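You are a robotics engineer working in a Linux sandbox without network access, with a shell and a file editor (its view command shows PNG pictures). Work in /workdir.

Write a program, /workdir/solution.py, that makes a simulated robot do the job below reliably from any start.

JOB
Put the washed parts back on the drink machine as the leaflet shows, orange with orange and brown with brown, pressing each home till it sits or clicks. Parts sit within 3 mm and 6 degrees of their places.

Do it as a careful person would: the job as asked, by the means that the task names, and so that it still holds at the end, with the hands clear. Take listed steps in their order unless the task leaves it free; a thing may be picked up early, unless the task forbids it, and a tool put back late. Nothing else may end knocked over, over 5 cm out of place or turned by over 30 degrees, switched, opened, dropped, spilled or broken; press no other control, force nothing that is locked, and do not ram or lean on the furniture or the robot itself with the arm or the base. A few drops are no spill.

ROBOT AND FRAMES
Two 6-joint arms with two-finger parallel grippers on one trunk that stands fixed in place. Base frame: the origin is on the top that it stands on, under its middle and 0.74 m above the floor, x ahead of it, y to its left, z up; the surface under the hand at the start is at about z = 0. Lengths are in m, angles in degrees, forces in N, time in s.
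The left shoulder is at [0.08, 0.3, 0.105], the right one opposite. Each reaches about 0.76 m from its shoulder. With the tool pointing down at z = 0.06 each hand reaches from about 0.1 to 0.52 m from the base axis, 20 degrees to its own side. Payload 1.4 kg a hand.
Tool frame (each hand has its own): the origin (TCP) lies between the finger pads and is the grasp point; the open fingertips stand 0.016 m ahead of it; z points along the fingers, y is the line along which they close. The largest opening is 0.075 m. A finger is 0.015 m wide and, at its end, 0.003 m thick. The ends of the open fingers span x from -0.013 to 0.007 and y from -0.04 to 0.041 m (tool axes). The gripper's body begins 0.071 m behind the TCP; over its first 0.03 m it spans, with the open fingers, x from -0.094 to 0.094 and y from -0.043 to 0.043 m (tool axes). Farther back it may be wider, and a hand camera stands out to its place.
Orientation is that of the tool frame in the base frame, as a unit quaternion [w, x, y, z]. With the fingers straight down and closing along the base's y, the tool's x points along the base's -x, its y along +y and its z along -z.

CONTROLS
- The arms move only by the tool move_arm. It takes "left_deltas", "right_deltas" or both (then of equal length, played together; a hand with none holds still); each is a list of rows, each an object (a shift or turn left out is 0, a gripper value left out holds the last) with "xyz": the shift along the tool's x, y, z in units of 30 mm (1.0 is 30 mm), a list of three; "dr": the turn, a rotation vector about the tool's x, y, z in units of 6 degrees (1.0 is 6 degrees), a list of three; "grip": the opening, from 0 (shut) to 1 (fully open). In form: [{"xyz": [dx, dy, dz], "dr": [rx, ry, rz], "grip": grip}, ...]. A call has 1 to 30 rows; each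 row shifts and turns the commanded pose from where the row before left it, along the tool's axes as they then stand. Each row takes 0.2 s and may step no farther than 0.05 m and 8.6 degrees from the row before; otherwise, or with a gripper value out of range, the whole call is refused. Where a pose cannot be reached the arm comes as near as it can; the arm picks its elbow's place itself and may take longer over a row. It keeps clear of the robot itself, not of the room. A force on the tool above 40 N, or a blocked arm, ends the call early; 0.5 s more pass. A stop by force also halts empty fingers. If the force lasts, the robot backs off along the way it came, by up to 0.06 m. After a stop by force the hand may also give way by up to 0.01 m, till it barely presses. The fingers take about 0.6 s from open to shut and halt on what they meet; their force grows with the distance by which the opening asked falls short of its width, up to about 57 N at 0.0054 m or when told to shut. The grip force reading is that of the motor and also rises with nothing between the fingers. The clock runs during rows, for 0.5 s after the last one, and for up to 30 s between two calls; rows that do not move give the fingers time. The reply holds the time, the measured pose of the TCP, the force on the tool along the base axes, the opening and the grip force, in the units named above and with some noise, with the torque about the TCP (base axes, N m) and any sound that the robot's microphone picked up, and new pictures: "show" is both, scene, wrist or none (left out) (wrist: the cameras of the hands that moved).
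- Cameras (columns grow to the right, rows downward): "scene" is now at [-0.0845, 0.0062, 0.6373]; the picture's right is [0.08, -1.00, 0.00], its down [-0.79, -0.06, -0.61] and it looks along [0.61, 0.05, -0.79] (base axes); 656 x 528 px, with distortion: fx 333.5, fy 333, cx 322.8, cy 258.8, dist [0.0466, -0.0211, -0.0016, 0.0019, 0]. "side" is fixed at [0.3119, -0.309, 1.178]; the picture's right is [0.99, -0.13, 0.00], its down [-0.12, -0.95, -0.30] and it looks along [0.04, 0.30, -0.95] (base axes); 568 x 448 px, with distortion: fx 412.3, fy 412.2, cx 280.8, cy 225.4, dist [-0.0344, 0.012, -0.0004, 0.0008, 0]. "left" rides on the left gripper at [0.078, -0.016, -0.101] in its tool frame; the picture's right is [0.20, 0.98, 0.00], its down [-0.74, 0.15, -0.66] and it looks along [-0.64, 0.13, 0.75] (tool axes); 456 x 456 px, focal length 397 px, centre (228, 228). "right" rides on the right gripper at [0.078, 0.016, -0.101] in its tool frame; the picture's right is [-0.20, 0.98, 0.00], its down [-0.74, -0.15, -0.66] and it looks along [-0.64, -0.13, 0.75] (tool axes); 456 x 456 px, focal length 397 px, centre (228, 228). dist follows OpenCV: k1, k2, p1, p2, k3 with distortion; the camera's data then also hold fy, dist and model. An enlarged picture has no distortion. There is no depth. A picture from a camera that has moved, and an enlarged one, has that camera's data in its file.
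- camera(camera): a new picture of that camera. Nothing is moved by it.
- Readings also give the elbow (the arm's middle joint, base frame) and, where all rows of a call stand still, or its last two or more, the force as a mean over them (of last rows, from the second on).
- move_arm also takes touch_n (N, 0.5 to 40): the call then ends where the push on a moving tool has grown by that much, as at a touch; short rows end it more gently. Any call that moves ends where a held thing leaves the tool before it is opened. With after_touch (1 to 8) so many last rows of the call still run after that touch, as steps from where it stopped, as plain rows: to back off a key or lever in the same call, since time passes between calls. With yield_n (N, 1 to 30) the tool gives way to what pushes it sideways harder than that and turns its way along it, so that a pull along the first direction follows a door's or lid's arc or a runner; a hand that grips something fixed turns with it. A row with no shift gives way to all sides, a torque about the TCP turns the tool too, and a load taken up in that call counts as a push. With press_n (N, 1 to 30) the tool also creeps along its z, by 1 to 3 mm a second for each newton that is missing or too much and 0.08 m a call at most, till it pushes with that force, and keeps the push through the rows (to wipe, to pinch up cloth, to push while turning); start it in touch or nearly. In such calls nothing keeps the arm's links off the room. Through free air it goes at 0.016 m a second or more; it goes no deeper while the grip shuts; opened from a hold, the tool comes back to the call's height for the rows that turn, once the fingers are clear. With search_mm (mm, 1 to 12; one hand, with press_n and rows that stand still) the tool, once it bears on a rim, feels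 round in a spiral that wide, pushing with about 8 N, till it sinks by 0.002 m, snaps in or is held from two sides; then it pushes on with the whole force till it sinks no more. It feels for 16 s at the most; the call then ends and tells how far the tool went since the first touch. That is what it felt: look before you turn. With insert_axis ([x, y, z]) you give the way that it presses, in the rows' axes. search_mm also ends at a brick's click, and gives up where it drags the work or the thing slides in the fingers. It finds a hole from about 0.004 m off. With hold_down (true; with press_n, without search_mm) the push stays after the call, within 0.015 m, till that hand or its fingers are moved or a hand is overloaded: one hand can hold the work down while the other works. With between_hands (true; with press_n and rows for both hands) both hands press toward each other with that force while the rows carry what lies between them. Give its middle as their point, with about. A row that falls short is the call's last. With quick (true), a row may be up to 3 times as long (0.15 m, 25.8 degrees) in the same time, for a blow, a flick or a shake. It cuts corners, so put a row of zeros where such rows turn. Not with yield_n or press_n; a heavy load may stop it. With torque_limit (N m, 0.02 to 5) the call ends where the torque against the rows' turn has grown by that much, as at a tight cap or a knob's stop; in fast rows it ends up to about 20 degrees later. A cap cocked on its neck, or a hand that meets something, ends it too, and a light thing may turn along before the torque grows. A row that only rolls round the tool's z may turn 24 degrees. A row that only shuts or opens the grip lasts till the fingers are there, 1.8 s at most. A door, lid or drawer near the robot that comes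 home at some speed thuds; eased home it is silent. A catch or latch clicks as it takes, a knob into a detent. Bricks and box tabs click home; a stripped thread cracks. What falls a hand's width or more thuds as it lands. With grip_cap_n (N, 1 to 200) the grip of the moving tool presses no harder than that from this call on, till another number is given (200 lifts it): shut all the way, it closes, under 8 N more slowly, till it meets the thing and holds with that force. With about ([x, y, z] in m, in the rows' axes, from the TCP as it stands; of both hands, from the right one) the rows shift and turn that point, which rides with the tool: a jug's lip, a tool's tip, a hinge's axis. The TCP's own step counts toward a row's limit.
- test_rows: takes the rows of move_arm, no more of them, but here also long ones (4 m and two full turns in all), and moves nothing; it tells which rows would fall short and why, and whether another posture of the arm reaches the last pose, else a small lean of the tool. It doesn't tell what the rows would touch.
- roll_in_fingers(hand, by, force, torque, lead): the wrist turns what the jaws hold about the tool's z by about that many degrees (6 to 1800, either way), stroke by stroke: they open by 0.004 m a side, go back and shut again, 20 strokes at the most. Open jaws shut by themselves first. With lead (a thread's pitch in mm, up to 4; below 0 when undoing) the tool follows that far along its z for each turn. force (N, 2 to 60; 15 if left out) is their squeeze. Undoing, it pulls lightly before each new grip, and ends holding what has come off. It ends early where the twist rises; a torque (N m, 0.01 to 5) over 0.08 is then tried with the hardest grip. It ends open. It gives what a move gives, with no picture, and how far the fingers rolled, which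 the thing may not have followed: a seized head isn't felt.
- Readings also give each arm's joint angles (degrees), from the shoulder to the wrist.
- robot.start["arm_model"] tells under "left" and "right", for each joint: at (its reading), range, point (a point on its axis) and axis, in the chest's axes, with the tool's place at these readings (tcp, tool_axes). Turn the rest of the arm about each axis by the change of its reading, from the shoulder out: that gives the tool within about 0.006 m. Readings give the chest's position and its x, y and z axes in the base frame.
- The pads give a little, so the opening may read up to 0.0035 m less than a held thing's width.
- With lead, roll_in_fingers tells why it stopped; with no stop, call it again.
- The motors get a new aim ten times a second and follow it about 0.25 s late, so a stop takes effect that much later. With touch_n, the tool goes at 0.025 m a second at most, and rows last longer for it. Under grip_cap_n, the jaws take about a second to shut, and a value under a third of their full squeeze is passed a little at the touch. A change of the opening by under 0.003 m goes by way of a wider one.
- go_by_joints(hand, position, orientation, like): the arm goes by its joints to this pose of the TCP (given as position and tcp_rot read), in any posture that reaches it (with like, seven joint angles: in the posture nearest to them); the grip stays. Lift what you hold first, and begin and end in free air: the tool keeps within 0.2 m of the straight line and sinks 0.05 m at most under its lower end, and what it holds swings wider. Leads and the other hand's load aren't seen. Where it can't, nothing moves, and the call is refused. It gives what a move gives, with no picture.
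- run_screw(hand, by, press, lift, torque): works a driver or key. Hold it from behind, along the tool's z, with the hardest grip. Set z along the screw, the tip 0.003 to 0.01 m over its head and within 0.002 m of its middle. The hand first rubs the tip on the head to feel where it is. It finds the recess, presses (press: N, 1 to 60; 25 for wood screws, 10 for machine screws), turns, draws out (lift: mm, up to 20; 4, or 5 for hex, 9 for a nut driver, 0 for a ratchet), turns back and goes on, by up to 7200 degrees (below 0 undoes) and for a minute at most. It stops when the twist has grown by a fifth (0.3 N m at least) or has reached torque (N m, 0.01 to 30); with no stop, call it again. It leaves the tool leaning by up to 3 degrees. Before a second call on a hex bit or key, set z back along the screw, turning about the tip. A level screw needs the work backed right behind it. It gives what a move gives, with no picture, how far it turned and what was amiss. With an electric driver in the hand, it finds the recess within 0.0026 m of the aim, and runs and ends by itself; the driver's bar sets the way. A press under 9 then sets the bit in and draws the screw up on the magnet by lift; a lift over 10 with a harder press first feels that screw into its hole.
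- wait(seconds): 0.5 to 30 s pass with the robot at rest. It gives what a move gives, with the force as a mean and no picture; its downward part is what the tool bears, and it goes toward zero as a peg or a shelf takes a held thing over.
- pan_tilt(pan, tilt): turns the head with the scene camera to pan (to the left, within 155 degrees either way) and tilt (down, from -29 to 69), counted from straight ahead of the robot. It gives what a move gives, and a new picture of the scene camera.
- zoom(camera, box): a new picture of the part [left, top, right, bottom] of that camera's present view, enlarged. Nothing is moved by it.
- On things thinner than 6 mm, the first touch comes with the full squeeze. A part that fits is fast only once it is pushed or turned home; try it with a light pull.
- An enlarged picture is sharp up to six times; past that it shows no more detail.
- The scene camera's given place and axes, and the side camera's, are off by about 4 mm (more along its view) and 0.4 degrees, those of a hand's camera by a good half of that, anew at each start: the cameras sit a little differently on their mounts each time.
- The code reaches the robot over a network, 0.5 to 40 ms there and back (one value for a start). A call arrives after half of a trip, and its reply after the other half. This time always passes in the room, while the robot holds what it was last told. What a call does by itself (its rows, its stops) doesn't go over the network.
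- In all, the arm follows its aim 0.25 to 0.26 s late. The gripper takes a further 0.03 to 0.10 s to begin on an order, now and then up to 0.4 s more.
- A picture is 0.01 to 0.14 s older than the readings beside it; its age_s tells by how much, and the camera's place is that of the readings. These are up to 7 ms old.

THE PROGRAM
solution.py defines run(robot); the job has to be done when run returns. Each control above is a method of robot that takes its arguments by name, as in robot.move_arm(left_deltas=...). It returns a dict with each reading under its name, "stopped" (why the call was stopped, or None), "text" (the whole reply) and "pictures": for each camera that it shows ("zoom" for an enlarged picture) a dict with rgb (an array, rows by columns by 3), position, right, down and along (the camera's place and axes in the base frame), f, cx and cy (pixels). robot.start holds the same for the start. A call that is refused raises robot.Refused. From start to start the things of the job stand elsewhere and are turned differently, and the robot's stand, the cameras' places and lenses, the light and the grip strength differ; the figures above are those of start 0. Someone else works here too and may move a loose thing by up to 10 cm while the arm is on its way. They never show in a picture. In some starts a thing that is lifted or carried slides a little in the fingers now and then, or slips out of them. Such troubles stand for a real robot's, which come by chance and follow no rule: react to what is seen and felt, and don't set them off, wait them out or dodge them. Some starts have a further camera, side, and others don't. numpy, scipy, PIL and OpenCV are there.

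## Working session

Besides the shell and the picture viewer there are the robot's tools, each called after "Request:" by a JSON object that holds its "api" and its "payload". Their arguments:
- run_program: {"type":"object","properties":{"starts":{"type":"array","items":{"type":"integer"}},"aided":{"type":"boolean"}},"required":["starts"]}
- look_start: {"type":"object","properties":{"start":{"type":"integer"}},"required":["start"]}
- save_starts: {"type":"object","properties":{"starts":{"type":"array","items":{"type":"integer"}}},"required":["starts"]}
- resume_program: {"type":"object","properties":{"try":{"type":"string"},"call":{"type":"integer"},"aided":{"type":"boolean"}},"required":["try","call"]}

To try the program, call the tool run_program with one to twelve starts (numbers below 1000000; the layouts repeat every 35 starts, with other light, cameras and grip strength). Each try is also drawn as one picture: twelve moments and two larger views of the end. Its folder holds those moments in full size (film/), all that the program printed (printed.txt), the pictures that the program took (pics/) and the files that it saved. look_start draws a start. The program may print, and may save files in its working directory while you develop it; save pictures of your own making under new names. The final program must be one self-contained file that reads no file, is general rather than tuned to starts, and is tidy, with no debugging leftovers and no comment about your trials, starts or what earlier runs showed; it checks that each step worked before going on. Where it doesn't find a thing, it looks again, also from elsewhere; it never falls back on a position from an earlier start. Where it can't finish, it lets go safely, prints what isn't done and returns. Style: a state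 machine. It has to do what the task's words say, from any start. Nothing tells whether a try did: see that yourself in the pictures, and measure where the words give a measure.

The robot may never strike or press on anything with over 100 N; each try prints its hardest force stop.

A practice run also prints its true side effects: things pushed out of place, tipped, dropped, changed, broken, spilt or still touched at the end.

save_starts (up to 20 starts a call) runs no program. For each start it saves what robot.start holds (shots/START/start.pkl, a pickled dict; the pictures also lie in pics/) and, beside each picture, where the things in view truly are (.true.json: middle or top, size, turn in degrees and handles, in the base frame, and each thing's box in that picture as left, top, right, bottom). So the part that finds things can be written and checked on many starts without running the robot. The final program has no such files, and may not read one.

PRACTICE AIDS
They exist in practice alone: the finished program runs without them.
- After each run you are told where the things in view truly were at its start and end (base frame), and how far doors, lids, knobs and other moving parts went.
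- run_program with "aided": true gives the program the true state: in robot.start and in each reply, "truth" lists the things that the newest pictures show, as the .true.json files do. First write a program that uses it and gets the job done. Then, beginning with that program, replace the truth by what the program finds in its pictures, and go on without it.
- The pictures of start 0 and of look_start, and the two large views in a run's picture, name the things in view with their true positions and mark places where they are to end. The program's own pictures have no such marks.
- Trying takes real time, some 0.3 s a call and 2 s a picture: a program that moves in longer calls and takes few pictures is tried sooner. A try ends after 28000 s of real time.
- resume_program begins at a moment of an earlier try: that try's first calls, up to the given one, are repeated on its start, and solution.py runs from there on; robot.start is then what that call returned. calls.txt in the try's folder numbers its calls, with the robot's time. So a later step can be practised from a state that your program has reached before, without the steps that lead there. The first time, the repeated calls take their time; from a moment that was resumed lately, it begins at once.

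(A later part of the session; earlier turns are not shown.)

```bash
cd /workdir && cat src/50_kinematics.py src/60_arm.py src/70_planning.py
```

```text
# --------------------------------------------------------------------------
# Kinematics of an arm, and the room that it takes
# --------------------------------------------------------------------------

UPPER_ARM, FOREARM, FOREARM_DROP, WRIST = 264.0, 245.0, 60.0, 74.1
TOOL = shift(44.0, 0, 166.3)
JOINTS = [0, 1, 3, 4, 5, 6]


def turns(axis, angles):
    """Poses that turn about one axis (0, 1 or 2) by each of the angles."""
    result = np.tile(np.eye(4), (*np.shape(angles), 1, 1))
    i, j = (axis + 1) % 3, (axis + 2) % 3
    result[..., i, i] = result[..., j, j] = np.cos(angles)
    result[..., j, i], result[..., i, j] = np.sin(angles), -np.sin(angles)
    return result


class Chain:
    """Joint angles (rad) to poses and back, for one set or many at a time."""

    def __init__(self, start, name, side):
        model = start["arm_model"][name]
        points = np.array(model["point"]) + start["chest position"]
        self.side = side
        self.base = pose(None, [*points[0, :2], points[1, 2]])
        self.shoulder = np.linalg.norm(points[1, :2] - points[0, :2])
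        self.limits = np.array(model["range"])[JOINTS].T * DEG

    def links(self, q):
        """The frames just past each joint, and the tool's."""
        q = np.moveaxis(q, -1, 0)
        frames = [self.base @ turns(2, -self.side * q[0])]
        for offset, axis, angle in ((shift(self.shoulder / MM), 1, q[1]), (shift(z=UPPER_ARM), 1, q[2]),
                                    (shift(-FOREARM_DROP, 0, FOREARM), 1, q[3]),
                                    (shift(z=WRIST), 0, self.side * (np.pi / 2 - q[4])),
                                    (np.eye(4), 2, -self.side * q[5])):
            frames.append(frames[-1] @ offset @ turns(axis, angle))
        return frames + [frames[-1] @ TOOL]

    def tool(self, q):
        return self.links(q)[-1]

    def screws(self, frames):
        """The motion of all that lies past each joint as it turns, in the base's axes."""
        return np.stack([sign * adjoint(frame)[..., 3 + axis] for frame, axis, sign
                         in zip(frames, (2, 1, 1, 1, 0, 2), (-self.side, 1, 1, 1, -self.side, -self.side))], -1)

    def jacobian(self, q):
        """The tool's motion, in its own axes, for each joint's."""
        frames = self.links(q)
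        return adjoint(inverse(frames[-1])) @ self.screws(frames)

    def joints(self, tool):
        """The angles for a pose of the tool; not a number where it is too far."""
        wrist = inverse(self.base) @ tool @ inverse(TOOL)
        azimuth = np.arctan2(wrist[..., 1, 3], wrist[..., 0, 3])
        wrist = turns(2, -azimuth) @ wrist
        pitch = np.arctan2(wrist[..., 0, 2], wrist[..., 2, 2]) % (2 * np.pi)
        out = (wrist[..., 0, 3] - self.shoulder) / MM - WRIST * np.sin(pitch)
        up = wrist[..., 2, 3] / MM - WRIST * np.cos(pitch)
        lower = np.hypot(FOREARM, FOREARM_DROP)
        with np.errstate(invalid="ignore"):
            bend = np.arccos((out ** 2 + up ** 2 - UPPER_ARM ** 2 - lower ** 2) / (2 * UPPER_ARM * lower))
        shoulder = np.arctan2(out, up) - np.arctan2(lower * np.sin(bend), UPPER_ARM + lower * np.cos(bend))
        elbow = bend + np.arctan2(FOREARM_DROP, FOREARM)
        return np.stack([-self.side * azimuth, shoulder, elbow, pitch - shoulder - elbow,
                         np.pi / 2 + self.side * np.arcsin(np.clip(wrist[..., 1, 2], -1, 1)),
                         -self.side * np.arctan2(wrist[..., 1, 0], wrist[..., 1, 1])], -1)

    def leeway(self, q):
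        """Degrees left before a joint's end, the stretched elbow or the wrist's dead point."""
        low, high = self.limits + np.array([[0, 0, 30, 0, 15, 0], [0, 0, -15, 0, -15, 0]]) * DEG
        return np.nan_to_num(np.minimum(q - low, high - q).min(-1) / DEG, nan=-90.0)


def beads(a, b, count):
    """Spheres (x, y, z, radius) in a row, from mm to m."""
    return np.linspace(a, b, count) * MM


def finger_beads(s, opening):
    rows = []
    for x, y, count in (((-12, -31, -68), (0, 0.3, 2.7), 5), ((-12, -31, -68), (3, 7, 25), 6),
                        ((6, 6, 7), (0, 0.3, 2.7), 5), ((6, 6, 7), (3, 7, 25), 6), ((-3, -12, -30), (3, 7, 25), 4)):
        path = np.c_[x, y, (16, -13, -57), np.zeros(3)]
        rows += [beads(path[0], path[1], count), beads(path[1], path[2], count + 1)[1:]]
    rows += [beads((-82, y, -65, 7), (1, y, -65, 7), 7) for y in (6, 19)]
    return (np.vstack(rows) + [0, opening / 2, 0, 0]) * [1, s, 1, 1]


def hand_beads(mount, opening):
    camera = (*carry(mount, [0, 0, -11 * MM]) / MM, 19)
    palm = [(-82, -32), (-82, 32), (-4, 32), (-4, -32)]
    return np.vstack([*(finger_beads(s, opening) for s in SIDES),
                      *(beads((*a, -84, 13), (*b, -84, 13), 6)[1:] for a, b in zip(palm, palm[1:] + palm[:1])),
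                      beads((-44, 0, -110, 30), (-44, 0, -180, 30), 4), beads((-80, 0, -108, 20), camera, 2),
                      beads((-15, 0, -128, 7), (*camera[:3], 7), 9)])


LINK_BEADS = {1: beads((0, 0, 0, 45), (0, 0, UPPER_ARM, 42), 8),
              2: np.vstack([beads((-45, 0, 40, 42), (-FOREARM_DROP, 0, FOREARM, 40), 7)]),
              3: np.vstack([beads((-55, 0, 0, 40), (-55, 0, WRIST, 42), 3)])}


def place_beads(frames, spheres):
    centres = carry_each(frames, spheres[:, :3])
    return np.concatenate([centres, np.broadcast_to(spheres[:, 3:], (*centres.shape[:-1], 1))], -1)


def clearance(spheres, bodies, enough=36 * MM):
    """The least gap (m) between each set of spheres and the bodies, up to what is enough."""
    flat = spheres.reshape(-1, 4)
    gaps = np.full(len(flat), enough)
    reach = flat[:, 3:] + enough + max((body.berth for body in bodies), default=0)
    low, high = (flat[:, :3] - reach).min(0, initial=FAR), (flat[:, :3] + reach).max(0, initial=-FAR)
    for body in bodies:
        place, shape = body.world, body.shape
        if (abs(carry(place, shape.middle) - (low + high) / 2)
                > (abs(place[:3, :3]) @ (shape.high - shape.low) + high - low) / 2).any():
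            continue
        local = carry(inverse(place), flat[:, :3])
        radii = flat[:, 3] + body.berth
        near = np.flatnonzero(np.maximum(shape.low - local, local - shape.high).max(1) - radii < gaps)
        if len(near):
            gaps[near] = np.minimum(gaps[near], shape.distance(local[near]) - radii[near])
    return gaps.reshape(spheres.shape[:-1]).min(-1)




# --------------------------------------------------------------------------
# An arm: where it truly is, and how to bring it to a pose despite its friction
# --------------------------------------------------------------------------

FRICTION = np.array([0.65, 0.6, 0.8, 0.9, 1.0, 0.7]) * DEG
STIFFNESS = np.array([80.0, 80.0, 80.0, 10.0, 10.0, 10.0])


class Trouble(Exception):
    """A step did not work."""


class Offsets:
    """How far the true joint angles lie from the readings: a Gaussian process fed by the hand's pictures."""

    MEMORY = 80
    FLAWS = np.sqrt([np.diag(spread(*[mm] * 3, *[degrees] * 3))
                     for mm, degrees in [(5.5, 0.55), *[(1, 0.3)] * 5, (2, 0.2)]])

    def __init__(self, chain):
        self.chain = chain
        self.places, self.values, self.noises = np.zeros((0, 6)), np.zeros((0, 6)), np.zeros((0, 6, 6))
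        self.solve()

    def causes(self, q):
        """The offsets that come of a typical flaw in each link, each joint's zero and each joint's play."""
        frames = self.chain.links(q)
        screws = self.chain.screws(frames)
        links = [np.broadcast_to(self.chain.base, frames[0].shape), *frames[:5], frames[6]]
        flaws = np.concatenate([adjoint(link) * size for link, size in zip(links, self.FLAWS)], -1)
        weight = carry_each(frames[5], np.array([[0, 0, 0.07]]))[..., 0, :, None]
        sinking = -(screws[..., :3, :] + np.cross(screws[..., 3:, :], weight, axis=-2))[..., 2:, :]
        zeros = np.broadcast_to(np.eye(6) * DEG, screws.shape)
        return np.concatenate([np.linalg.solve(screws, flaws), 1.2 * zeros, np.tanh(sinking / 0.008) * zeros], -1)

    def kernel(self, q, ages):
        """What is left beyond those causes is alike for postures that are near in place and time."""
        far = ((q[..., None, :] - self.places) ** 2).sum(-1) / DEG ** 2 / 2
        apart = abs(ages - np.arange(len(self.places), 0, -1))
        return (0.05 * np.exp(-far / 50 ** 2) + 0.015 * np.exp(-far / 12 ** 2 - apart / 5)) * DEG ** 2

    def learn(self, q, value, noise):
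        self.places, self.values, self.noises = (
            np.concatenate([old, [new]])[-self.MEMORY:]
            for old, new in ((self.places, q), (self.values, value), (self.noises, noise)))
        self.solve()

    def solve(self):
        causes = self.causes(self.places)
        self.known = causes.reshape(-1, causes.shape[-1])
        among = self.kernel(self.places, np.arange(len(self.places), 0, -1)[:, None])
        among = self.known @ self.known.T + np.kron(among, np.eye(6)) + block_diag(np.zeros((0, 0)), *self.noises)
        self.inverse = np.linalg.inv(among)
        self.weights = self.inverse @ self.values.ravel()

    def at(self, q):
        offsets = self.causes(q) @ (self.weights @ self.known) + self.kernel(q, 1) @ self.weights.reshape(-1, 6)
        return np.clip(offsets, -12 * DEG, 12 * DEG)

    def doubt(self, q):
        causes = self.causes(q)
        tie = causes @ self.known.T + np.kron(self.kernel(q, 0), np.eye(6))
        return causes @ causes.T + 0.065 * DEG ** 2 * np.eye(6) - tie @ self.inverse @ tie.T


class Arm:
    def __init__(self, robot, side):
        self.robot, self.side, self.name = robot, side, NAMES[side]
        self.chain = Chain(robot.start, self.name, side)
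        self.offsets = Offsets(self.chain)
        self.hand = Body("hand", None)
        self.eye = Frame(None, self.hand)
        self.fingers = [Body("finger", finger_shape(s), parent=self.hand) for s in SIDES]
        self.limbs = {link: Body("arm", Shape(post(45, spheres[[0, -1], 2] / MM + [-40, 40], (spheres[-1, 0] / MM, 0, 0))))
                      for link, spheres in LINK_BEADS.items()}
        self.held, self.span, self.view, self.trim, self.clicked = None, 0.0, None, np.zeros(6), False
        self.note(robot.start)
        self.command, self.adrift = self.chain.tool(self.read), True
        self.eye.local = inverse(self.command) @ camera_pose(robot.start["pictures"][self.name])
        self.hand.shape = hand_shape(self.eye.local)

    @property
    def bodies(self):
        return [self.hand, *self.fingers, *self.limbs.values()]

    def ghost(self, q):
        """The arm's bodies as they would stand at other angles."""
        frames = self.chain.links(q)
        return [Body("hand", self.hand.shape, frames[-1]),
                *(Body("finger", finger.shape, frames[-1] @ finger.local) for finger in self.fingers),
                *(Body("arm", limb.shape, frames[link]) for link, limb in self.limbs.items())]

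    def note(self, reply):
        """Take in new readings; the position is read more finely than the angles."""
        self.reply = reply
        q = np.array(reply[self.name + "_joint angles"])[JOINTS] * DEG
        rest = carry(inverse(self.chain.tool(q)), reply[self.name + "_position"])
        self.read = q + np.linalg.pinv(self.chain.jacobian(q)[:3]) @ rest
        self.width = reply[self.name + "_width"] / MM
        for s, finger in zip(SIDES, self.fingers):
            finger.local = shift(y=s * self.width / 2)
        self.reckon()

    def reckon(self):
        self.q = self.read + self.offsets.at(self.read)
        frames = self.chain.links(self.q)
        self.hand.local = frames[-1]
        for link, limb in self.limbs.items():
            limb.local = frames[link]

    def doubt(self):
        jacobian = self.chain.jacobian(self.q)
        return jacobian @ self.offsets.doubt(self.read) @ jacobian.T

    def learn(self, covariance):
        """The hand has been put where a picture shows it."""
        back = np.linalg.inv(self.chain.jacobian(self.q))
        noise = back @ (3 * covariance + spread(0.15, 0.15, 0.15, 0.05, 0.05, 0.05)) @ back.T
        self.offsets.learn(self.read, self.chain.joints(self.hand.local) - self.read, noise)
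        self.reckon()

    def reading(self, q):
        """What the joints read when they truly stand at q."""
        return q - self.offsets.at(q - self.offsets.at(q))

    def line(self, goal, start=None):
        """True joint angles along the straight way of the hand to a pose."""
        start = self.hand.world if start is None else start
        return self.chain.joints(np.array([blend(start, goal, share) for share in np.linspace(0, 1, 9)]))

    def paced(self, path, pace):
        """Readings along a path of true angles, a row apart, each led by the friction that it meets."""
        if np.isnan(path).any():
            raise Trouble("the pose is out of reach")
        fine = np.vstack([np.linspace(a, b, int(abs(b - a).max() / DEG) + 2)[1:] for a, b in zip(path, path[1:])])
        fine = self.reading(np.vstack([path[:1], fine]))
        tools = self.chain.tool(fine)
        steps = np.array([difference(a, b) for a, b in zip(tools, tools[1:])])
        cost = np.maximum(np.linalg.norm(steps[:, :3], axis=1) / MM, np.linalg.norm(steps[:, 3:], axis=1) / DEG * 5)
        spent = np.r_[0, np.cumsum(cost + 1e-9)]
        marks = np.linspace(0, spent[-1], int(spent[-1] / pace) + 2)
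        rows = np.array([np.interp(marks, spent, joint) for joint in fine.T]).T
        ahead = rows[np.minimum(np.arange(1, len(rows)) + 1, len(rows) - 1)] - rows[np.maximum(np.arange(len(rows) - 1) - 2, 0)]
        return list(rows[1:] + FRICTION * np.tanh(ahead / (0.2 * DEG)))

    def send(self, readings, opening=None):
        """Command a row for each set of readings."""
        if self.adrift:
            self.anchor()
        rows, readings = [], np.array(readings)
        if self.held is not None:
            weight, middle = -self.held.kind.weight * DOWN, carry(self.held.local, self.held.shape.middle)
            readings = readings + [self.yielding(q, weight, middle) for q in readings]
        for tool in self.chain.tool(readings):
            step = difference(self.command, tool)
            count = int(max(np.linalg.norm(step[:3]) / (48 * MM), np.linalg.norm(step[3:]) / (8.4 * DEG))) + 1
            for left in range(count, 0, -1):
                step = difference(self.command, tool) / left
                self.command = self.command @ motion(step)
                rows.append({"xyz": (step[:3] / (30 * MM)).tolist(), "dr": (step[3:] / (6 * DEG)).tolist()})
        if opening is not None:
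            rows[0]["grip"] = min(opening / WIDEST, 1.0)
        for first in range(0, len(rows), 30):
            self.call(rows[first:first + 30])

    def call(self, rows):
        reply = self.robot.move_arm(**{self.name + "_deltas": rows})
        self.note(reply)
        self.clicked |= any(sound in str(reply.get("heard")) for sound in ("snap", "click"))
        if reply["stopped"] or "out of reach" in reply["text"]:
            raise Trouble(reply["stopped"] or "the pose is out of reach")
        if self.held is not None and not self.holding():
            raise Trouble("it slipped out of the fingers")

    def holding(self):
        """Whether the fingers stand as wide as what they are meant to hold."""
        return self.width > 0.6 and abs(self.width - self.span) < 4

    def anchor(self):
        """Rows add to a command that a stop leaves unknown; a move by joints sets it outright."""
        tool = self.chain.tool(self.read)
        x, y, z, w = Rotation.from_matrix(tool[:3, :3]).as_quat().tolist()
        self.note(self.robot.go_by_joints(hand=self.name, position=tool[:3, 3].tolist(), orientation=[w, x, y, z],
                                          like=self.reply[self.name + "_joint angles"]))
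        self.command, self.adrift = tool, False

    def travel(self, path, pace=30, opening=None):
        self.trim = self.trim * np.exp(-np.linalg.norm(path[-1] - self.q) / 0.5)
        rows = self.paced(path, pace)
        self.send(np.array([*rows, rows[-1], rows[-1], self.reading(path[-1])]) + self.trim, opening)
        if opening is not None and abs(self.width - opening) > 4:
            raise Trouble("the fingers have met something")

    def glide(self, goal, pace=12):
        self.travel(self.line(goal), pace)

    def approach(self, goal, way, points, within=0.8):
        """Come to a pose along a way, over and over, till points of the hand lie on their lines within so many mm."""
        q, back = self.reading(self.chain.joints(np.array([goal, pose(None, -6 * MM * way) @ goal])))
        side = np.where(q >= back, 1, -1)
        lead, back = 1.2 * FRICTION * side, back - 0.4 * DEG * side
        for gain in (0.9, 0.7, 0.5, 0.5):
            self.send(np.array([*[back - lead] * 3, (back + q) / 2 + lead, *[q + lead] * 3, q]) + self.trim)
            self.trim = np.clip(self.trim + gain * (q - self.read), -1.5 * DEG, 1.5 * DEG)
            miss = (carry(self.hand.world, points) - carry(goal, points)) / MM
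            if np.linalg.norm(np.cross(miss, way), axis=1).max() < within and abs(miss @ way).max() < 3 * within:
                return

    def yielding(self, q, force, point):
        """How far the command has to lead the joints for a force (N, world axes) at a point of the hand."""
        force = self.chain.tool(q)[:3, :3].T @ force
        return self.chain.jacobian(q).T @ np.r_[force, np.cross(point, force)] / STIFFNESS

    def feel(self, goals):
        """Go slowly through some poses that lie just past a touch."""
        rows = []
        for start, goal in zip([self.hand.world, *goals], goals):
            rows += self.paced(self.line(goal, start), 3)
            rows += rows[-1:]
        self.send(np.array(rows) + self.trim)

    def push(self, goal, way, point, force, pace=4):
        """Go straight to a pose, bear on it with a force along a way, and ease off."""
        path = self.line(goal)
        rows, q = self.paced(path, pace), self.reading(path[-1])
        rows += [q + self.yielding(q, force * share * way, point) for share in (0.2, 0.4, 0.6, 0.8, 1, 1, 1, 0.5)]
        self.send(np.array([*rows, q]) + self.trim)
        self.send([self.read + self.trim] * 2)

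    def grip(self, opening):
        self.call([{"grip": min(opening / WIDEST, 1.0)}, {}])

    def picture(self):
        self.view = View(self.robot.camera(camera=self.name)["pictures"][self.name], self.eye)
        return self.view


# --------------------------------------------------------------------------
# Planning: postures and ways that keep clear of things
# --------------------------------------------------------------------------

LEVERS = np.array([0.4, 0.4, 0.35, 0.25, 0.2, 0.12])
MARGINS = ((24, 0.15), (18, 0.1), (13, 0.05), (9, 0.02), (7, 0.0))


def outline_beads(shape, count=60):
    """Points that outline a shape, as spheres of no size."""
    points = np.vstack([shape.points, *(piece.core() for piece in shape.turned)])
    chosen, far = [], np.full(len(points), FAR)
    for _ in range(count):
        chosen.append(points[far.argmax()])
        far = np.minimum(far, np.linalg.norm(points - chosen[-1], axis=1))
    return np.c_[chosen, np.zeros(count)]


class Room:
    """The gaps between an arm, with its fingers so far open and perhaps a load, and some bodies."""

    def __init__(self, arm, bodies, opening, load=None):
        self.arm, self.bodies = arm, bodies
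        self.hand = hand_beads(arm.eye.local, opening * MM)
        self.bulk = self.hand[self.hand[:, 3] > 10 * MM]
        if load is not None:
            spheres = place_beads(load.local, outline_beads(load.shape))
            self.hand, self.bulk = np.vstack([self.hand, spheres]), np.vstack([self.bulk, spheres])

    def leeway(self, q):
        return self.arm.chain.leeway(q - self.arm.offsets.at(q))

    def gaps(self, q):
        frames = self.arm.chain.links(q)
        spheres = [place_beads(frames[-1], self.hand)] + [place_beads(frames[i], LINK_BEADS[i]) for i in (2, 3)]
        own = carry_each(np.linalg.inv(frames[1]) @ frames[-1], self.bulk[:, :3])
        own[..., 2] -= np.clip(own[..., 2], 0, UPPER_ARM * MM)
        own = (np.linalg.norm(own, axis=-1) - self.bulk[:, 3] - 45 * MM).min(-1)
        return np.minimum(clearance(np.concatenate(spheres, -2), self.bodies), own)

    def strain(self, poses):
        """How near each pose of the hand comes to a joint's end or to touching; infinite where it gets there."""
        q = self.arm.chain.joints(poses)
        leeway, strain = self.leeway(q), np.full(q.shape[:-1], np.inf)
        able = leeway > 2
        if able.any():
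            gaps = self.gaps(q[able]) / MM
            strain[able] = np.where(gaps > 1, 6 / (leeway[able] - 1) + 4 / np.maximum(gaps - 0.5, 0.5), np.inf)
        return strain

    def route(self, goal):
        """A path of joint angles to a posture, clear by a margin that shrinks toward tight ends."""
        if not np.isfinite(goal).all():
            raise Trouble("the pose is out of reach")
        chain, ends = self.arm.chain, np.array([self.arm.q, goal])
        slack, leeway = self.gaps(ends) - 1.5 * MM, min(self.leeway(ends).min() - 1, 4)

        def fits(q):
            near = np.linalg.norm((q[:, None] - ends) * LEVERS, axis=-1)
            wanted = np.minimum((slack + growth * near).min(1), margin * MM)
            return (self.gaps(q) > wanted) & (self.leeway(q) > leeway)

        def passable(a, b):
            return fits(np.linspace(a, b, int(np.linalg.norm((a - b) * LEVERS) / (9 * MM)) + 3)[1:-1]).all()

        random, nodes = np.random.default_rng(0), np.zeros((0, 6))
        exits = [shift(*np.multiply(way, far)) @ tool for tool in chain.tool(ends) for far in (20, 45, 80, 130, 190)
                 for way in ((0, 0, 1), (-0.5, 0, 0.9), (-1, 0, 0.2), (0, 0.7, 0.7), (0, -0.7, 0.7))]
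        for margin, growth in MARGINS:
            if passable(*ends):
                return ends
            fresh = chain.joints(np.vstack([exits, scattered(chain, ends, 700, random)]))
            fresh = fresh[self.leeway(fresh) > leeway]
            nodes = np.vstack([ends, np.unique(np.vstack([nodes[2:], fresh[fits(fresh)][:220]]), axis=0)])
            path = shortest(nodes, passable)
            if path is not None:
                return path
        raise Trouble("no free way was found")


def way_out(arm, hand, width, bodies):
    """Joint angles along a straight way from a pose of the hand to where its fingers are free to open and shut."""
    steps = np.array(list(product((0, 15, 30, 45, 60), (0, 20, 40, 65), (0, 20), (0, 8))))
    lines = np.array([arm.line(shift(-back, 0, up) @ hand @ shift(z=-out) @ spin(y=-pitch), hand)
                      for up, out, back, pitch in steps])
    now, wide, *narrow = (Room(arm, bodies, opening) for opening in (width, WIDEST, 50, 25, 0))
    able = now.leeway(lines).min(1) > min(now.leeway(lines[0, 0]) - 0.5, 2)
    if not able.any():
        raise Trouble("the pose is out of reach")
    lines, steps = lines[able], steps[able]
    along = now.gaps(lines[:, [1, 2, 4, 6]]).min(1) / MM
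    clear = np.min([wide.gaps(lines[:, -1]) + 5 * MM, *(room.gaps(lines[:, -1]) for room in narrow)], 0) / MM
    merit = 4 * np.minimum(along, 4) + np.minimum(clear, 16) - np.linalg.norm(steps * [1, 1.3, 1.3, 2], axis=1) / 15
    return lines[merit.argmax()]


def scattered(chain, ends, count, random):
    """Poses of the hand between two postures, moved some way and mostly up."""
    share = np.clip(random.uniform(-0.3, 1.3, (count, 1)), 0, 1)
    reach = random.uniform(0.015, 0.15, (count, 1))
    steps = (random.normal(size=(count, 6)) * [0.7, 0.7, 0.7, 1.5, 2, 2] + [-0.3, 0, 0.7, 0, -1, 0]) * reach
    tools = chain.tool(ends[0] + share * (ends[1] - ends[0]))
    tools[:, :3, :3] = Rotation.from_rotvec(steps[:, 3:]).as_matrix() @ tools[:, :3, :3]
    tools[:, :3, 3] += steps[:, :3]
    return tools


def shortest(nodes, passable):
    """A way from the first posture to the second by short steps between the others, with corners cut; or None."""
    lengths = np.linalg.norm((nodes[:, None] - nodes) * LEVERS, axis=-1)
    near = lengths.argsort(1).argsort(1) <= np.where(np.arange(len(nodes)) < 2, 25, 10)[:, None]
    lengths, free = np.where(near | near.T, lengths + 5 * lengths ** 2, 0), set()
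    for _ in range(200):
        before = dijkstra(lengths, True, 1, return_predecessors=True)[1]
        if before[0] < 0:
            return None
        way = [0]
        while way[-1] != 1:
            way.append(before[way[-1]])
        for i, j in set(zip(way, way[1:])) - free:
            if passable(nodes[i], nodes[j]):
                free.add((i, j))
            else:
                lengths[i, j] = lengths[j, i] = 0
        if free >= set(zip(way, way[1:])):
            path, kept = nodes[way], [0]
            while kept[-1] < len(path) - 1:
                later = range(len(path) - 1, kept[-1] + 1, -1)
                kept.append(next((i for i in later if passable(path[kept[-1]], path[i])), kept[-1] + 1))
            return path[kept]
    return None
```

```bash
cd /workdir && cat src/80_bench.py src/85_grasps.py
```

```text
# --------------------------------------------------------------------------
# The bench: all that is known of where things are, and how it is found out
# --------------------------------------------------------------------------

def lying(xy, yaw):
    return spread(xy, xy, 0.05, 0.02, 0.02, yaw)


class Bench:
    def __init__(self, robot):
        self.robot = robot
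        self.arms = {side: Arm(robot, side) for side in SIDES}
        self.machine = Body("machine", machine_shape(), shift(300))
        self.table = Body("table", table_shape(), None, self.machine)
        self.fixtures = [self.table, Body("others", keep_out_shape(), None, self.machine), Body("trunk", trunk_shape())]
        self.mats = {side: Body("mat", mat_shape(side)) for side in SIDES}
        self.parts = [Part(kind, side, self.mats[side]) for kind in KINDS for side in kind.sides]
        self.head, self.overview, self.views, self.seen = Frame(), None, [], []

    @property
    def things(self):
        return [self.machine, *self.mats.values(), *self.parts]

    @property
    def scene(self):
        return [self.table, *self.things, *(body for arm in self.arms.values() for body in arm.bodies)]

    def standing(self, *but):
        """All but the arms and what they hold."""
        return [body for body in self.fixtures + self.things
                if body not in but and not any(body.rides_on(arm.hand) for arm in self.arms.values())]

    def obstacles(self, arm, *but):
        return self.standing(*but) + self.arms[-arm.side].bodies

    def pause(self):
        """Let the arms come to rest after a stop, and take in where they are."""
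        reply = self.robot.wait(seconds=0.5)
        for arm in self.arms.values():
            arm.note(reply)
            arm.adrift = True

    def zoom(self, point, factor):
        return enlarged(self.robot, "scene", self.overview, point, factor)

    def survey(self):
        """Find the machine and the two mats with the head's camera."""
        picture = self.robot.pan_tilt(pan=0, tilt=52)["pictures"]["scene"]
        self.head.local = camera_pose(picture)
        self.overview = View(picture, self.head)
        scene = [self.table]
        for frame in (self.machine, *self.mats.values()):
            if frame is not self.machine:
                frame.local = self.machine.local @ shift(110, 275 * (1 if frame is self.mats[LEFT] else -1))
            bodies = [body for body in self.things if body.rides_on(frame)]
            scene += bodies
            grid = lattice((130, 5), (160 if frame is self.machine else 80, 5), yaw=(12, 3))
            starts = sweep(edge_sets([self.overview], bodies, scene, 8), frame, grid, 1.3, 4)
            settle_on([self.overview], bodies, scene, {frame: (frame.local, lying(200, 20))}, starts)
        views = [self.zoom(frame.middle, 3) for frame in (self.machine, *self.mats.values())]
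        priors = {frame: (frame.local, lying(10, 3)) for frame in (self.machine, *self.mats.values())}
        priors[self.head] = (self.head.local, spread(4, 4, 6, 0.4, 0.4, 0.4))
        for reaches in ((12, 8, 5), (5, 4, 3)):
            sets = edge_sets(views, self.things, self.scene, 10)
            refine(sets, priors, reaches)
        self.seen = sets

    def onlookers(self, watcher, subject):
        """Enlarged pictures of a part from the head and from the other hand, and the doubt about their places."""
        span = np.linalg.norm(subject.shape.high - subject.shape.low) + 80 * MM
        views = [enlarged(self.robot, camera, whole, subject.middle,
                          np.linalg.norm(subject.middle - whole.world[:3, 3]) * whole.size[1] / whole.focal[1] / span)
                 for camera, whole in ((watcher.name, watcher.view), ("scene", self.overview))]
        priors = {watcher.hand: (watcher.hand.local, watcher.doubt() + spread(0.5, 0.5, 0.5, 0.1, 0.1, 0.1)),
                  self.head: (self.head.local, spread(0.5, 0.5, 0.5, 0.05, 0.05, 0.05))}
        marks = [body for body in self.standing(subject) if body.rides_on(self.machine)]
        sets = edge_sets(views, marks, self.scene, 8)
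        grid = watcher.eye.local @ lattice(roll=(2, 0.1), pitch=(2, 0.1)) @ inverse(watcher.eye.local)
        assume(*sweep(sets, watcher.hand, grid, 2.5, 1))
        refine(sets, priors, (9, 6, 4))
        return views, priors

    def look(self, arm, subject=None, watcher=None):
        """Find the hand among the things that its camera shows, and with it the part that it is busy with."""
        views, hand = [arm.picture()], arm.hand
        held = subject is not None and subject.parent is hand
        marks = [body for body in self.things if not body.rides_on(hand)]
        doubt = 4 * arm.doubt() + spread(1, 1, 1, 0.3, 0.3, 0.3)
        priors = {hand: (hand.local, doubt)}
        if held:
            slack = spread(2, 0.7, 2, 1, 2, 1) if watcher else spread(0.3, 0.7, 0.3, 1, 1, 1)
            priors[subject] = (subject.taken, seen_from(inverse(PAD) @ subject.local, slack))
        sigma = np.sqrt(np.diag(seen_from(arm.eye.local, doubt)))
        swing = min(1.5 * (sigma[3:5].max() + sigma[:2].max() / 0.2) / DEG, 13)
        grid = lattice(roll=(swing, 0.5), pitch=(swing, 0.5), yaw=(min(1.5 * sigma[5] / DEG, 6), 1.5))
        grid = arm.eye.local @ grid @ inverse(arm.eye.local)
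        starts = sweep(edge_sets(views, marks, self.scene, 10), hand, grid, 2.5, 6 if swing > 6 else 2)
        _, left = settle_on(views, self.things, self.scene, priors, starts)
        if watcher:
            others, cameras = self.onlookers(watcher, subject)
            views += others
            if held:
                own = {frame: (frame.local, 9 * left[frame] + spread(1, 1, 1, 0.2, 0.2, 0.2)) for frame in priors}
                starts = [poses_of(priors), *(self.from_outside(others, subject, belief) for belief in (own, priors))]
                settle_on(views, self.things, self.scene, priors, starts, 10)
            priors.update(cameras)
        priors.update({mat: (mat.local, lying(0.5, 0.2)) for mat in self.mats.values()})
        if subject is not None and not held:
            priors[subject] = (subject.local, subject.doubt)
        left = self.fit(views, priors)
        if subject is not None:
            doubtful = watcher or subject.placed or self.sight(subject) < min(0.55, subject.clear - 0.06)
            if doubtful and self.shifted(subject):
                subject.taken = subject.local
                priors[subject] = (subject.local, priors[subject][1] + spread(1, 1, 1, 1, 1, 1) * (not held))
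                left = self.fit(views, priors)
            subject.clear = self.sight(subject) if held else 1.0
            if not held:
                subject.doubt = left[subject] + lying(0.2, 0.3)
            elif watcher:
                subject.taken = subject.local
        score = agreement([edges for edges in self.seen if edges.body in marks])
        if score > 0.3:
            arm.learn(left[hand])
        else:
            arm.reckon()
        return score

    def fit(self, views, priors):
        self.views, self.seen = views, edge_sets(views, self.things, self.scene, 4.5 + len(views) / 2)
        return refine(self.seen, priors, (7, 5, 3, 3))

    def from_outside(self, views, part, priors):
        """The poses of a hand and its load that bring the load to where other cameras show it."""
        assume({frame: expected for frame, (expected, _) in priors.items()})
        starts = sweep(edge_sets(views, [part], self.scene, 10), part.parent, lattice(*[(18, 2)] * 3), 2, 2)
        settle_on(views, [part], self.scene, priors, starts, 10)
        return poses_of(priors)

    def seek(self, views, part, about, grid, doubt, count, scene):
        """Put a part where some views show it best, out of a grid of motions about a pose; tells how well."""
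        about = inverse(part.world) @ about
        starts = sweep(edge_sets(views, [part], scene, 9), part, about @ grid @ inverse(about), 2.5, count)
        priors = {part: (part.local, seen_from(inverse(about), doubt))}
        return settle_on(views, [part], self.scene, priors, starts, 6)[0]

    def shifted(self, part):
        """Whether the last pictures show a part better a little way off; it is then put there."""
        before, score, step = part.local, self.sight(part), part.turn_step
        if any(part.parent is arm.hand for arm in self.arms.values()):
            about, doubt = part.parent.world @ PAD, spread(8, 0.7, 8, 2, 12, 2)
            margin = 0.12 if len(self.views) == 1 else 0.04
            grid = lattice((12, 1.5), None, (12, 1.5), pitch=(21, 1.5))
        elif part.placed:
            about, doubt, margin, far = part.world, spread(8, 6, 6, 8, 8, 4), 0.06, 8 * part.kind.level
            grid = shift(-far, 0, 4) @ lattice((4 + far, 2), (4, 2), (6, 2), (3 * step, step), (3 * step, step))
        else:
            about, margin = pose(None, part.middle), 0.1
            doubt = seen_from(inverse(part.world) @ about, part.doubt) + lying(10, 8)
            grid = lattice((16, 2), (16, 2), yaw=(3 * step, step))
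        better = self.seek(self.views, part, about, grid, doubt, 3, self.scene) > score + margin
        part.local = part.local if better else before
        return better

    def found(self, view, part, grid, doubt, count):
        """Seek a part on a level, and rate the find by its edges and its colours."""
        score = self.seek([view], part, pose(None, part.middle), grid, doubt, count, [self.table, part])
        twins = [other for other in self.parts if other.kind is part.kind and other is not part]
        if score < 0.3 or any(np.linalg.norm(twin.middle - part.middle) < 25 * MM for twin in twins):
            return 0.0
        return score * min(0.4 + likeness(view, part, self.scene), 1)

    def search(self, part):
        """Whether the head's camera shows a part on the level where it lay, moved by up to a hand's length."""
        before, view = part.local, self.zoom(part.middle, 3)
        grid = lattice((114, 3), (114, 3), yaw=None if part.kind.turns == ROUND else (24, 6))
        found = self.found(view, part, grid, spread(200, 200, 2, 0.1, 0.1, 30), 8) > 0.4
        part.local, part.doubt = part.local if found else before, spread(4, 4, 2, 0.1, 0.1, 4)
        self.seen = edge_sets([view], [part], self.scene)
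        return found

    def search_all(self, part, camera, whole):
        """Whether a camera shows a fallen part anywhere, whichever way up; nearer places are tried first."""
        before, eye, focal = part.local, whole.world[:3, 3], whole.focal[0]
        last = part.middle
        pace = 100 * MM * focal / eye[2]
        rays = whole.rays(np.array(list(product(*(np.arange(pace / 2, size, pace) for size in whole.size)))))
        spots = eye + rays * trace(self.standing(part), eye, rays)[0][:, None]
        spots = spots[(spots[:, 0] > -50 * MM) & (np.linalg.norm(spots[:, :2] * [1, 0.8], axis=1) < 0.75)]
        best, grid = (0.0, part.local), lattice((69, 3), (69, 3), yaw=(15, 2 * part.turn_step))
        for spot in sorted(spots, key=lambda spot: np.linalg.norm((spot - last)[:2])):
            view = enlarged(self.robot, camera, whole, spot, 1.8 / MM * np.linalg.norm(spot - eye) / focal)
            for rest in part.kind.rests:
                foot = [*carry(rest, part.shape.middle)[:2], carry(rest, part.shape.points)[:, 2].min()]
                part.put(pose(None, spot - foot) @ rest)
                score = self.found(view, part, grid, spread(200, 200, 3, 6, 6, 30), 2)
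                best = max(best, (score, part.local), key=lambda find: find[0])
            if best[0] > 0.5:
                break
        if best[0] < 0.35:
            part.local = before
            return False
        part.local, part.doubt = best[1], spread(4, 4, 4, 4, 4, 4)
        self.ground(part, unit(part.middle - eye))
        return True

    def ground(self, part, way):
        """Slide a part along a line of sight till it rests on something."""
        places = np.array([pose(None, way * far * MM) @ part.world for far in range(-20, 60)])
        touching = clearance(place_beads(places, outline_beads(part.shape)), self.standing(part)) < 0
        if touching.any() and not touching[0]:
            part.put(places[touching.argmax()])

    def missing(self, parts):
        """Those of some parts that the last look should have shown and did not."""
        return [part for part in parts
                if sum(len(edges) for edges in self.seen if edges.body is part) > 30 and self.sight(part) < 0.25]

    def sight(self, part):
        """How well the last look agreed with where a part is thought to be."""
        return agreement([edges for edges in self.seen if edges.body is part])

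    def find_fingers(self, arm):
        """Find how the hand's camera sits on its mount, from the fingers in its picture."""
        view = arm.picture()
        priors = {arm.eye: (arm.eye.local, spread(2, 2, 2, 0.3, 0.3, 0.3))}
        for reaches in ((9, 6, 4), (4, 3)):
            self.seen = edge_sets([view], arm.fingers, arm.fingers)
            refine(self.seen, priors, reaches)
        return agreement(self.seen)


# --------------------------------------------------------------------------
# Choosing a hand and a grip for a part, and a spot where it can change grips
# --------------------------------------------------------------------------

@dataclass
class Grasp:
    strain: float
    arm: Arm
    grip: np.ndarray            # the hand's pose in the part's frame
    lean: np.ndarray            # how the part leans once it is gripped
    spot: np.ndarray = None     # where it is set down first, if it cannot go straight home


class Planner:
    def __init__(self, bench, part):
        self.bench, self.part, self.kind = bench, part, part.kind
        self.rooms = {side: Room(arm, bench.standing(part), part.kind.opening) for side, arm in bench.arms.items()}
        self.grips = part.kind.alike[:, None] @ part.kind.grips
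        pads = (part.kind.grips @ PAD)[:, :2, 3]
        self.lever = np.linalg.norm(pads - part.shape.middle[:2], axis=1) * part.kind.weight * 15

    def lifting(self, side, places, grips):
        """The strain of gripping the part at places and lifting it."""
        hands = places @ grips
        return self.rooms[side].strain(hands) + self.rooms[side].strain(shift(z=15) @ hands)

    def placing(self, side, grips):
        """The strain of putting the part in."""
        home = self.bench.machine.world @ self.part.home
        stations = (self.kind.before(10, side), self.kind.rest)
        return sum(self.rooms[side].strain(home @ station @ grips) for station in stations)

    def grasp(self):
        """The easiest way to take the part home, straight if that is possible."""
        picks, puts, straight = [], [], []
        for side, arm in self.bench.arms.items():
            leans = self.part.world @ self.kind.leans[:, None, None]
            pick = self.lifting(side, leans, self.grips) + (np.arange(len(leans)) > 0)[:, None, None] + self.lever
            put = self.placing(side, self.grips).min(0) + (side != self.part.side)
            for i in range(len(put)):
                lean, alike = np.unravel_index(pick[..., i].argmin(), pick.shape[:2])
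                picks.append(Grasp(pick[lean, alike, i], arm, self.grips[alike, i], self.kind.leans[lean]))
                puts.append(Grasp(put[i] + self.lever[i], arm, self.kind.grips[i], np.eye(4)))
                straight.append(replace(picks[-1], strain=picks[-1].strain + put[i]))
        best = easiest(straight, 1)
        if not best or best[0].strain > 8:
            best = easiest(best + self.by_way_of_table(easiest(picks, 8), easiest(filter(self.above_table, puts), 6)), 1)
        if not best:
            raise Trouble("no grip reaches it")
        return best[0]

    def above_table(self, grasp):
        spheres = place_beads(grasp.grip, self.rooms[grasp.arm.side].bulk)
        return (spheres[:, 2] - spheres[:, 3]).min() > self.part.shape.low[2] + 3 * MM

    def spots(self):
        """Free places on the table before the machine and the mats."""
        foot = -self.part.shape.low[2] / MM
        places = np.array([shift(x, y, foot) @ spin(z=yaw)
                           for x, y, yaw in product(range(40, 241, 20), range(-360, 361, 30), range(-180, 180, 15))])
        beside = [body for body in self.bench.standing(self.part) if body is not self.bench.table]
        gaps = clearance(place_beads(places, outline_beads(self.part.shape, 24)), beside) / MM
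        return places[gaps > 12], 20 / (gaps[gaps > 12] - 5)

    def by_way_of_table(self, picks, puts):
        """Grasps that bring the part to a spot from which one of the other grips takes it home."""
        if not picks or not puts:
            return []
        spots, tight = self.spots()
        leeways = [np.array([g.arm.chain.leeway(g.arm.chain.joints(spots @ g.grip)) for g in grasps])
                   for grasps in (picks, puts)]
        likely = np.argsort(tight + 12 / np.maximum(np.minimum(leeways[0].max(0), leeways[1].max(0)), 0.1))[:300]
        spots, tight = spots[likely], tight[likely]
        first, second = (np.array([g.strain + self.lifting(g.arm.side, spots, g.grip) for g in grasps])
                         for grasps in (picks, puts))
        total = first[:, None] + second + tight + 2
        for i, j, k in zip(*np.unravel_index(np.argsort(total.ravel())[:200], total.shape)):
            if self.kind.stands or self.apart(picks[i], puts[j], spots[k]):
                return [replace(picks[i], strain=total[i, j, k], spot=spots[k])]
        return []

    def apart(self, giver, taker, spot):
        """Whether two hands can hold the part at the same time."""
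        ghost = giver.arm.ghost(giver.arm.chain.joints(spot @ giver.grip))
        hands = np.array([spot @ taker.grip, shift(z=35) @ spot @ taker.grip])
        return giver.arm is not taker.arm and (
            Room(taker.arm, ghost, self.kind.opening).gaps(taker.arm.chain.joints(hands)) > 8 * MM).all()


def easiest(grasps, count):
    return sorted((grasp for grasp in grasps if np.isfinite(grasp.strain)), key=lambda grasp: grasp.strain)[:count]
```

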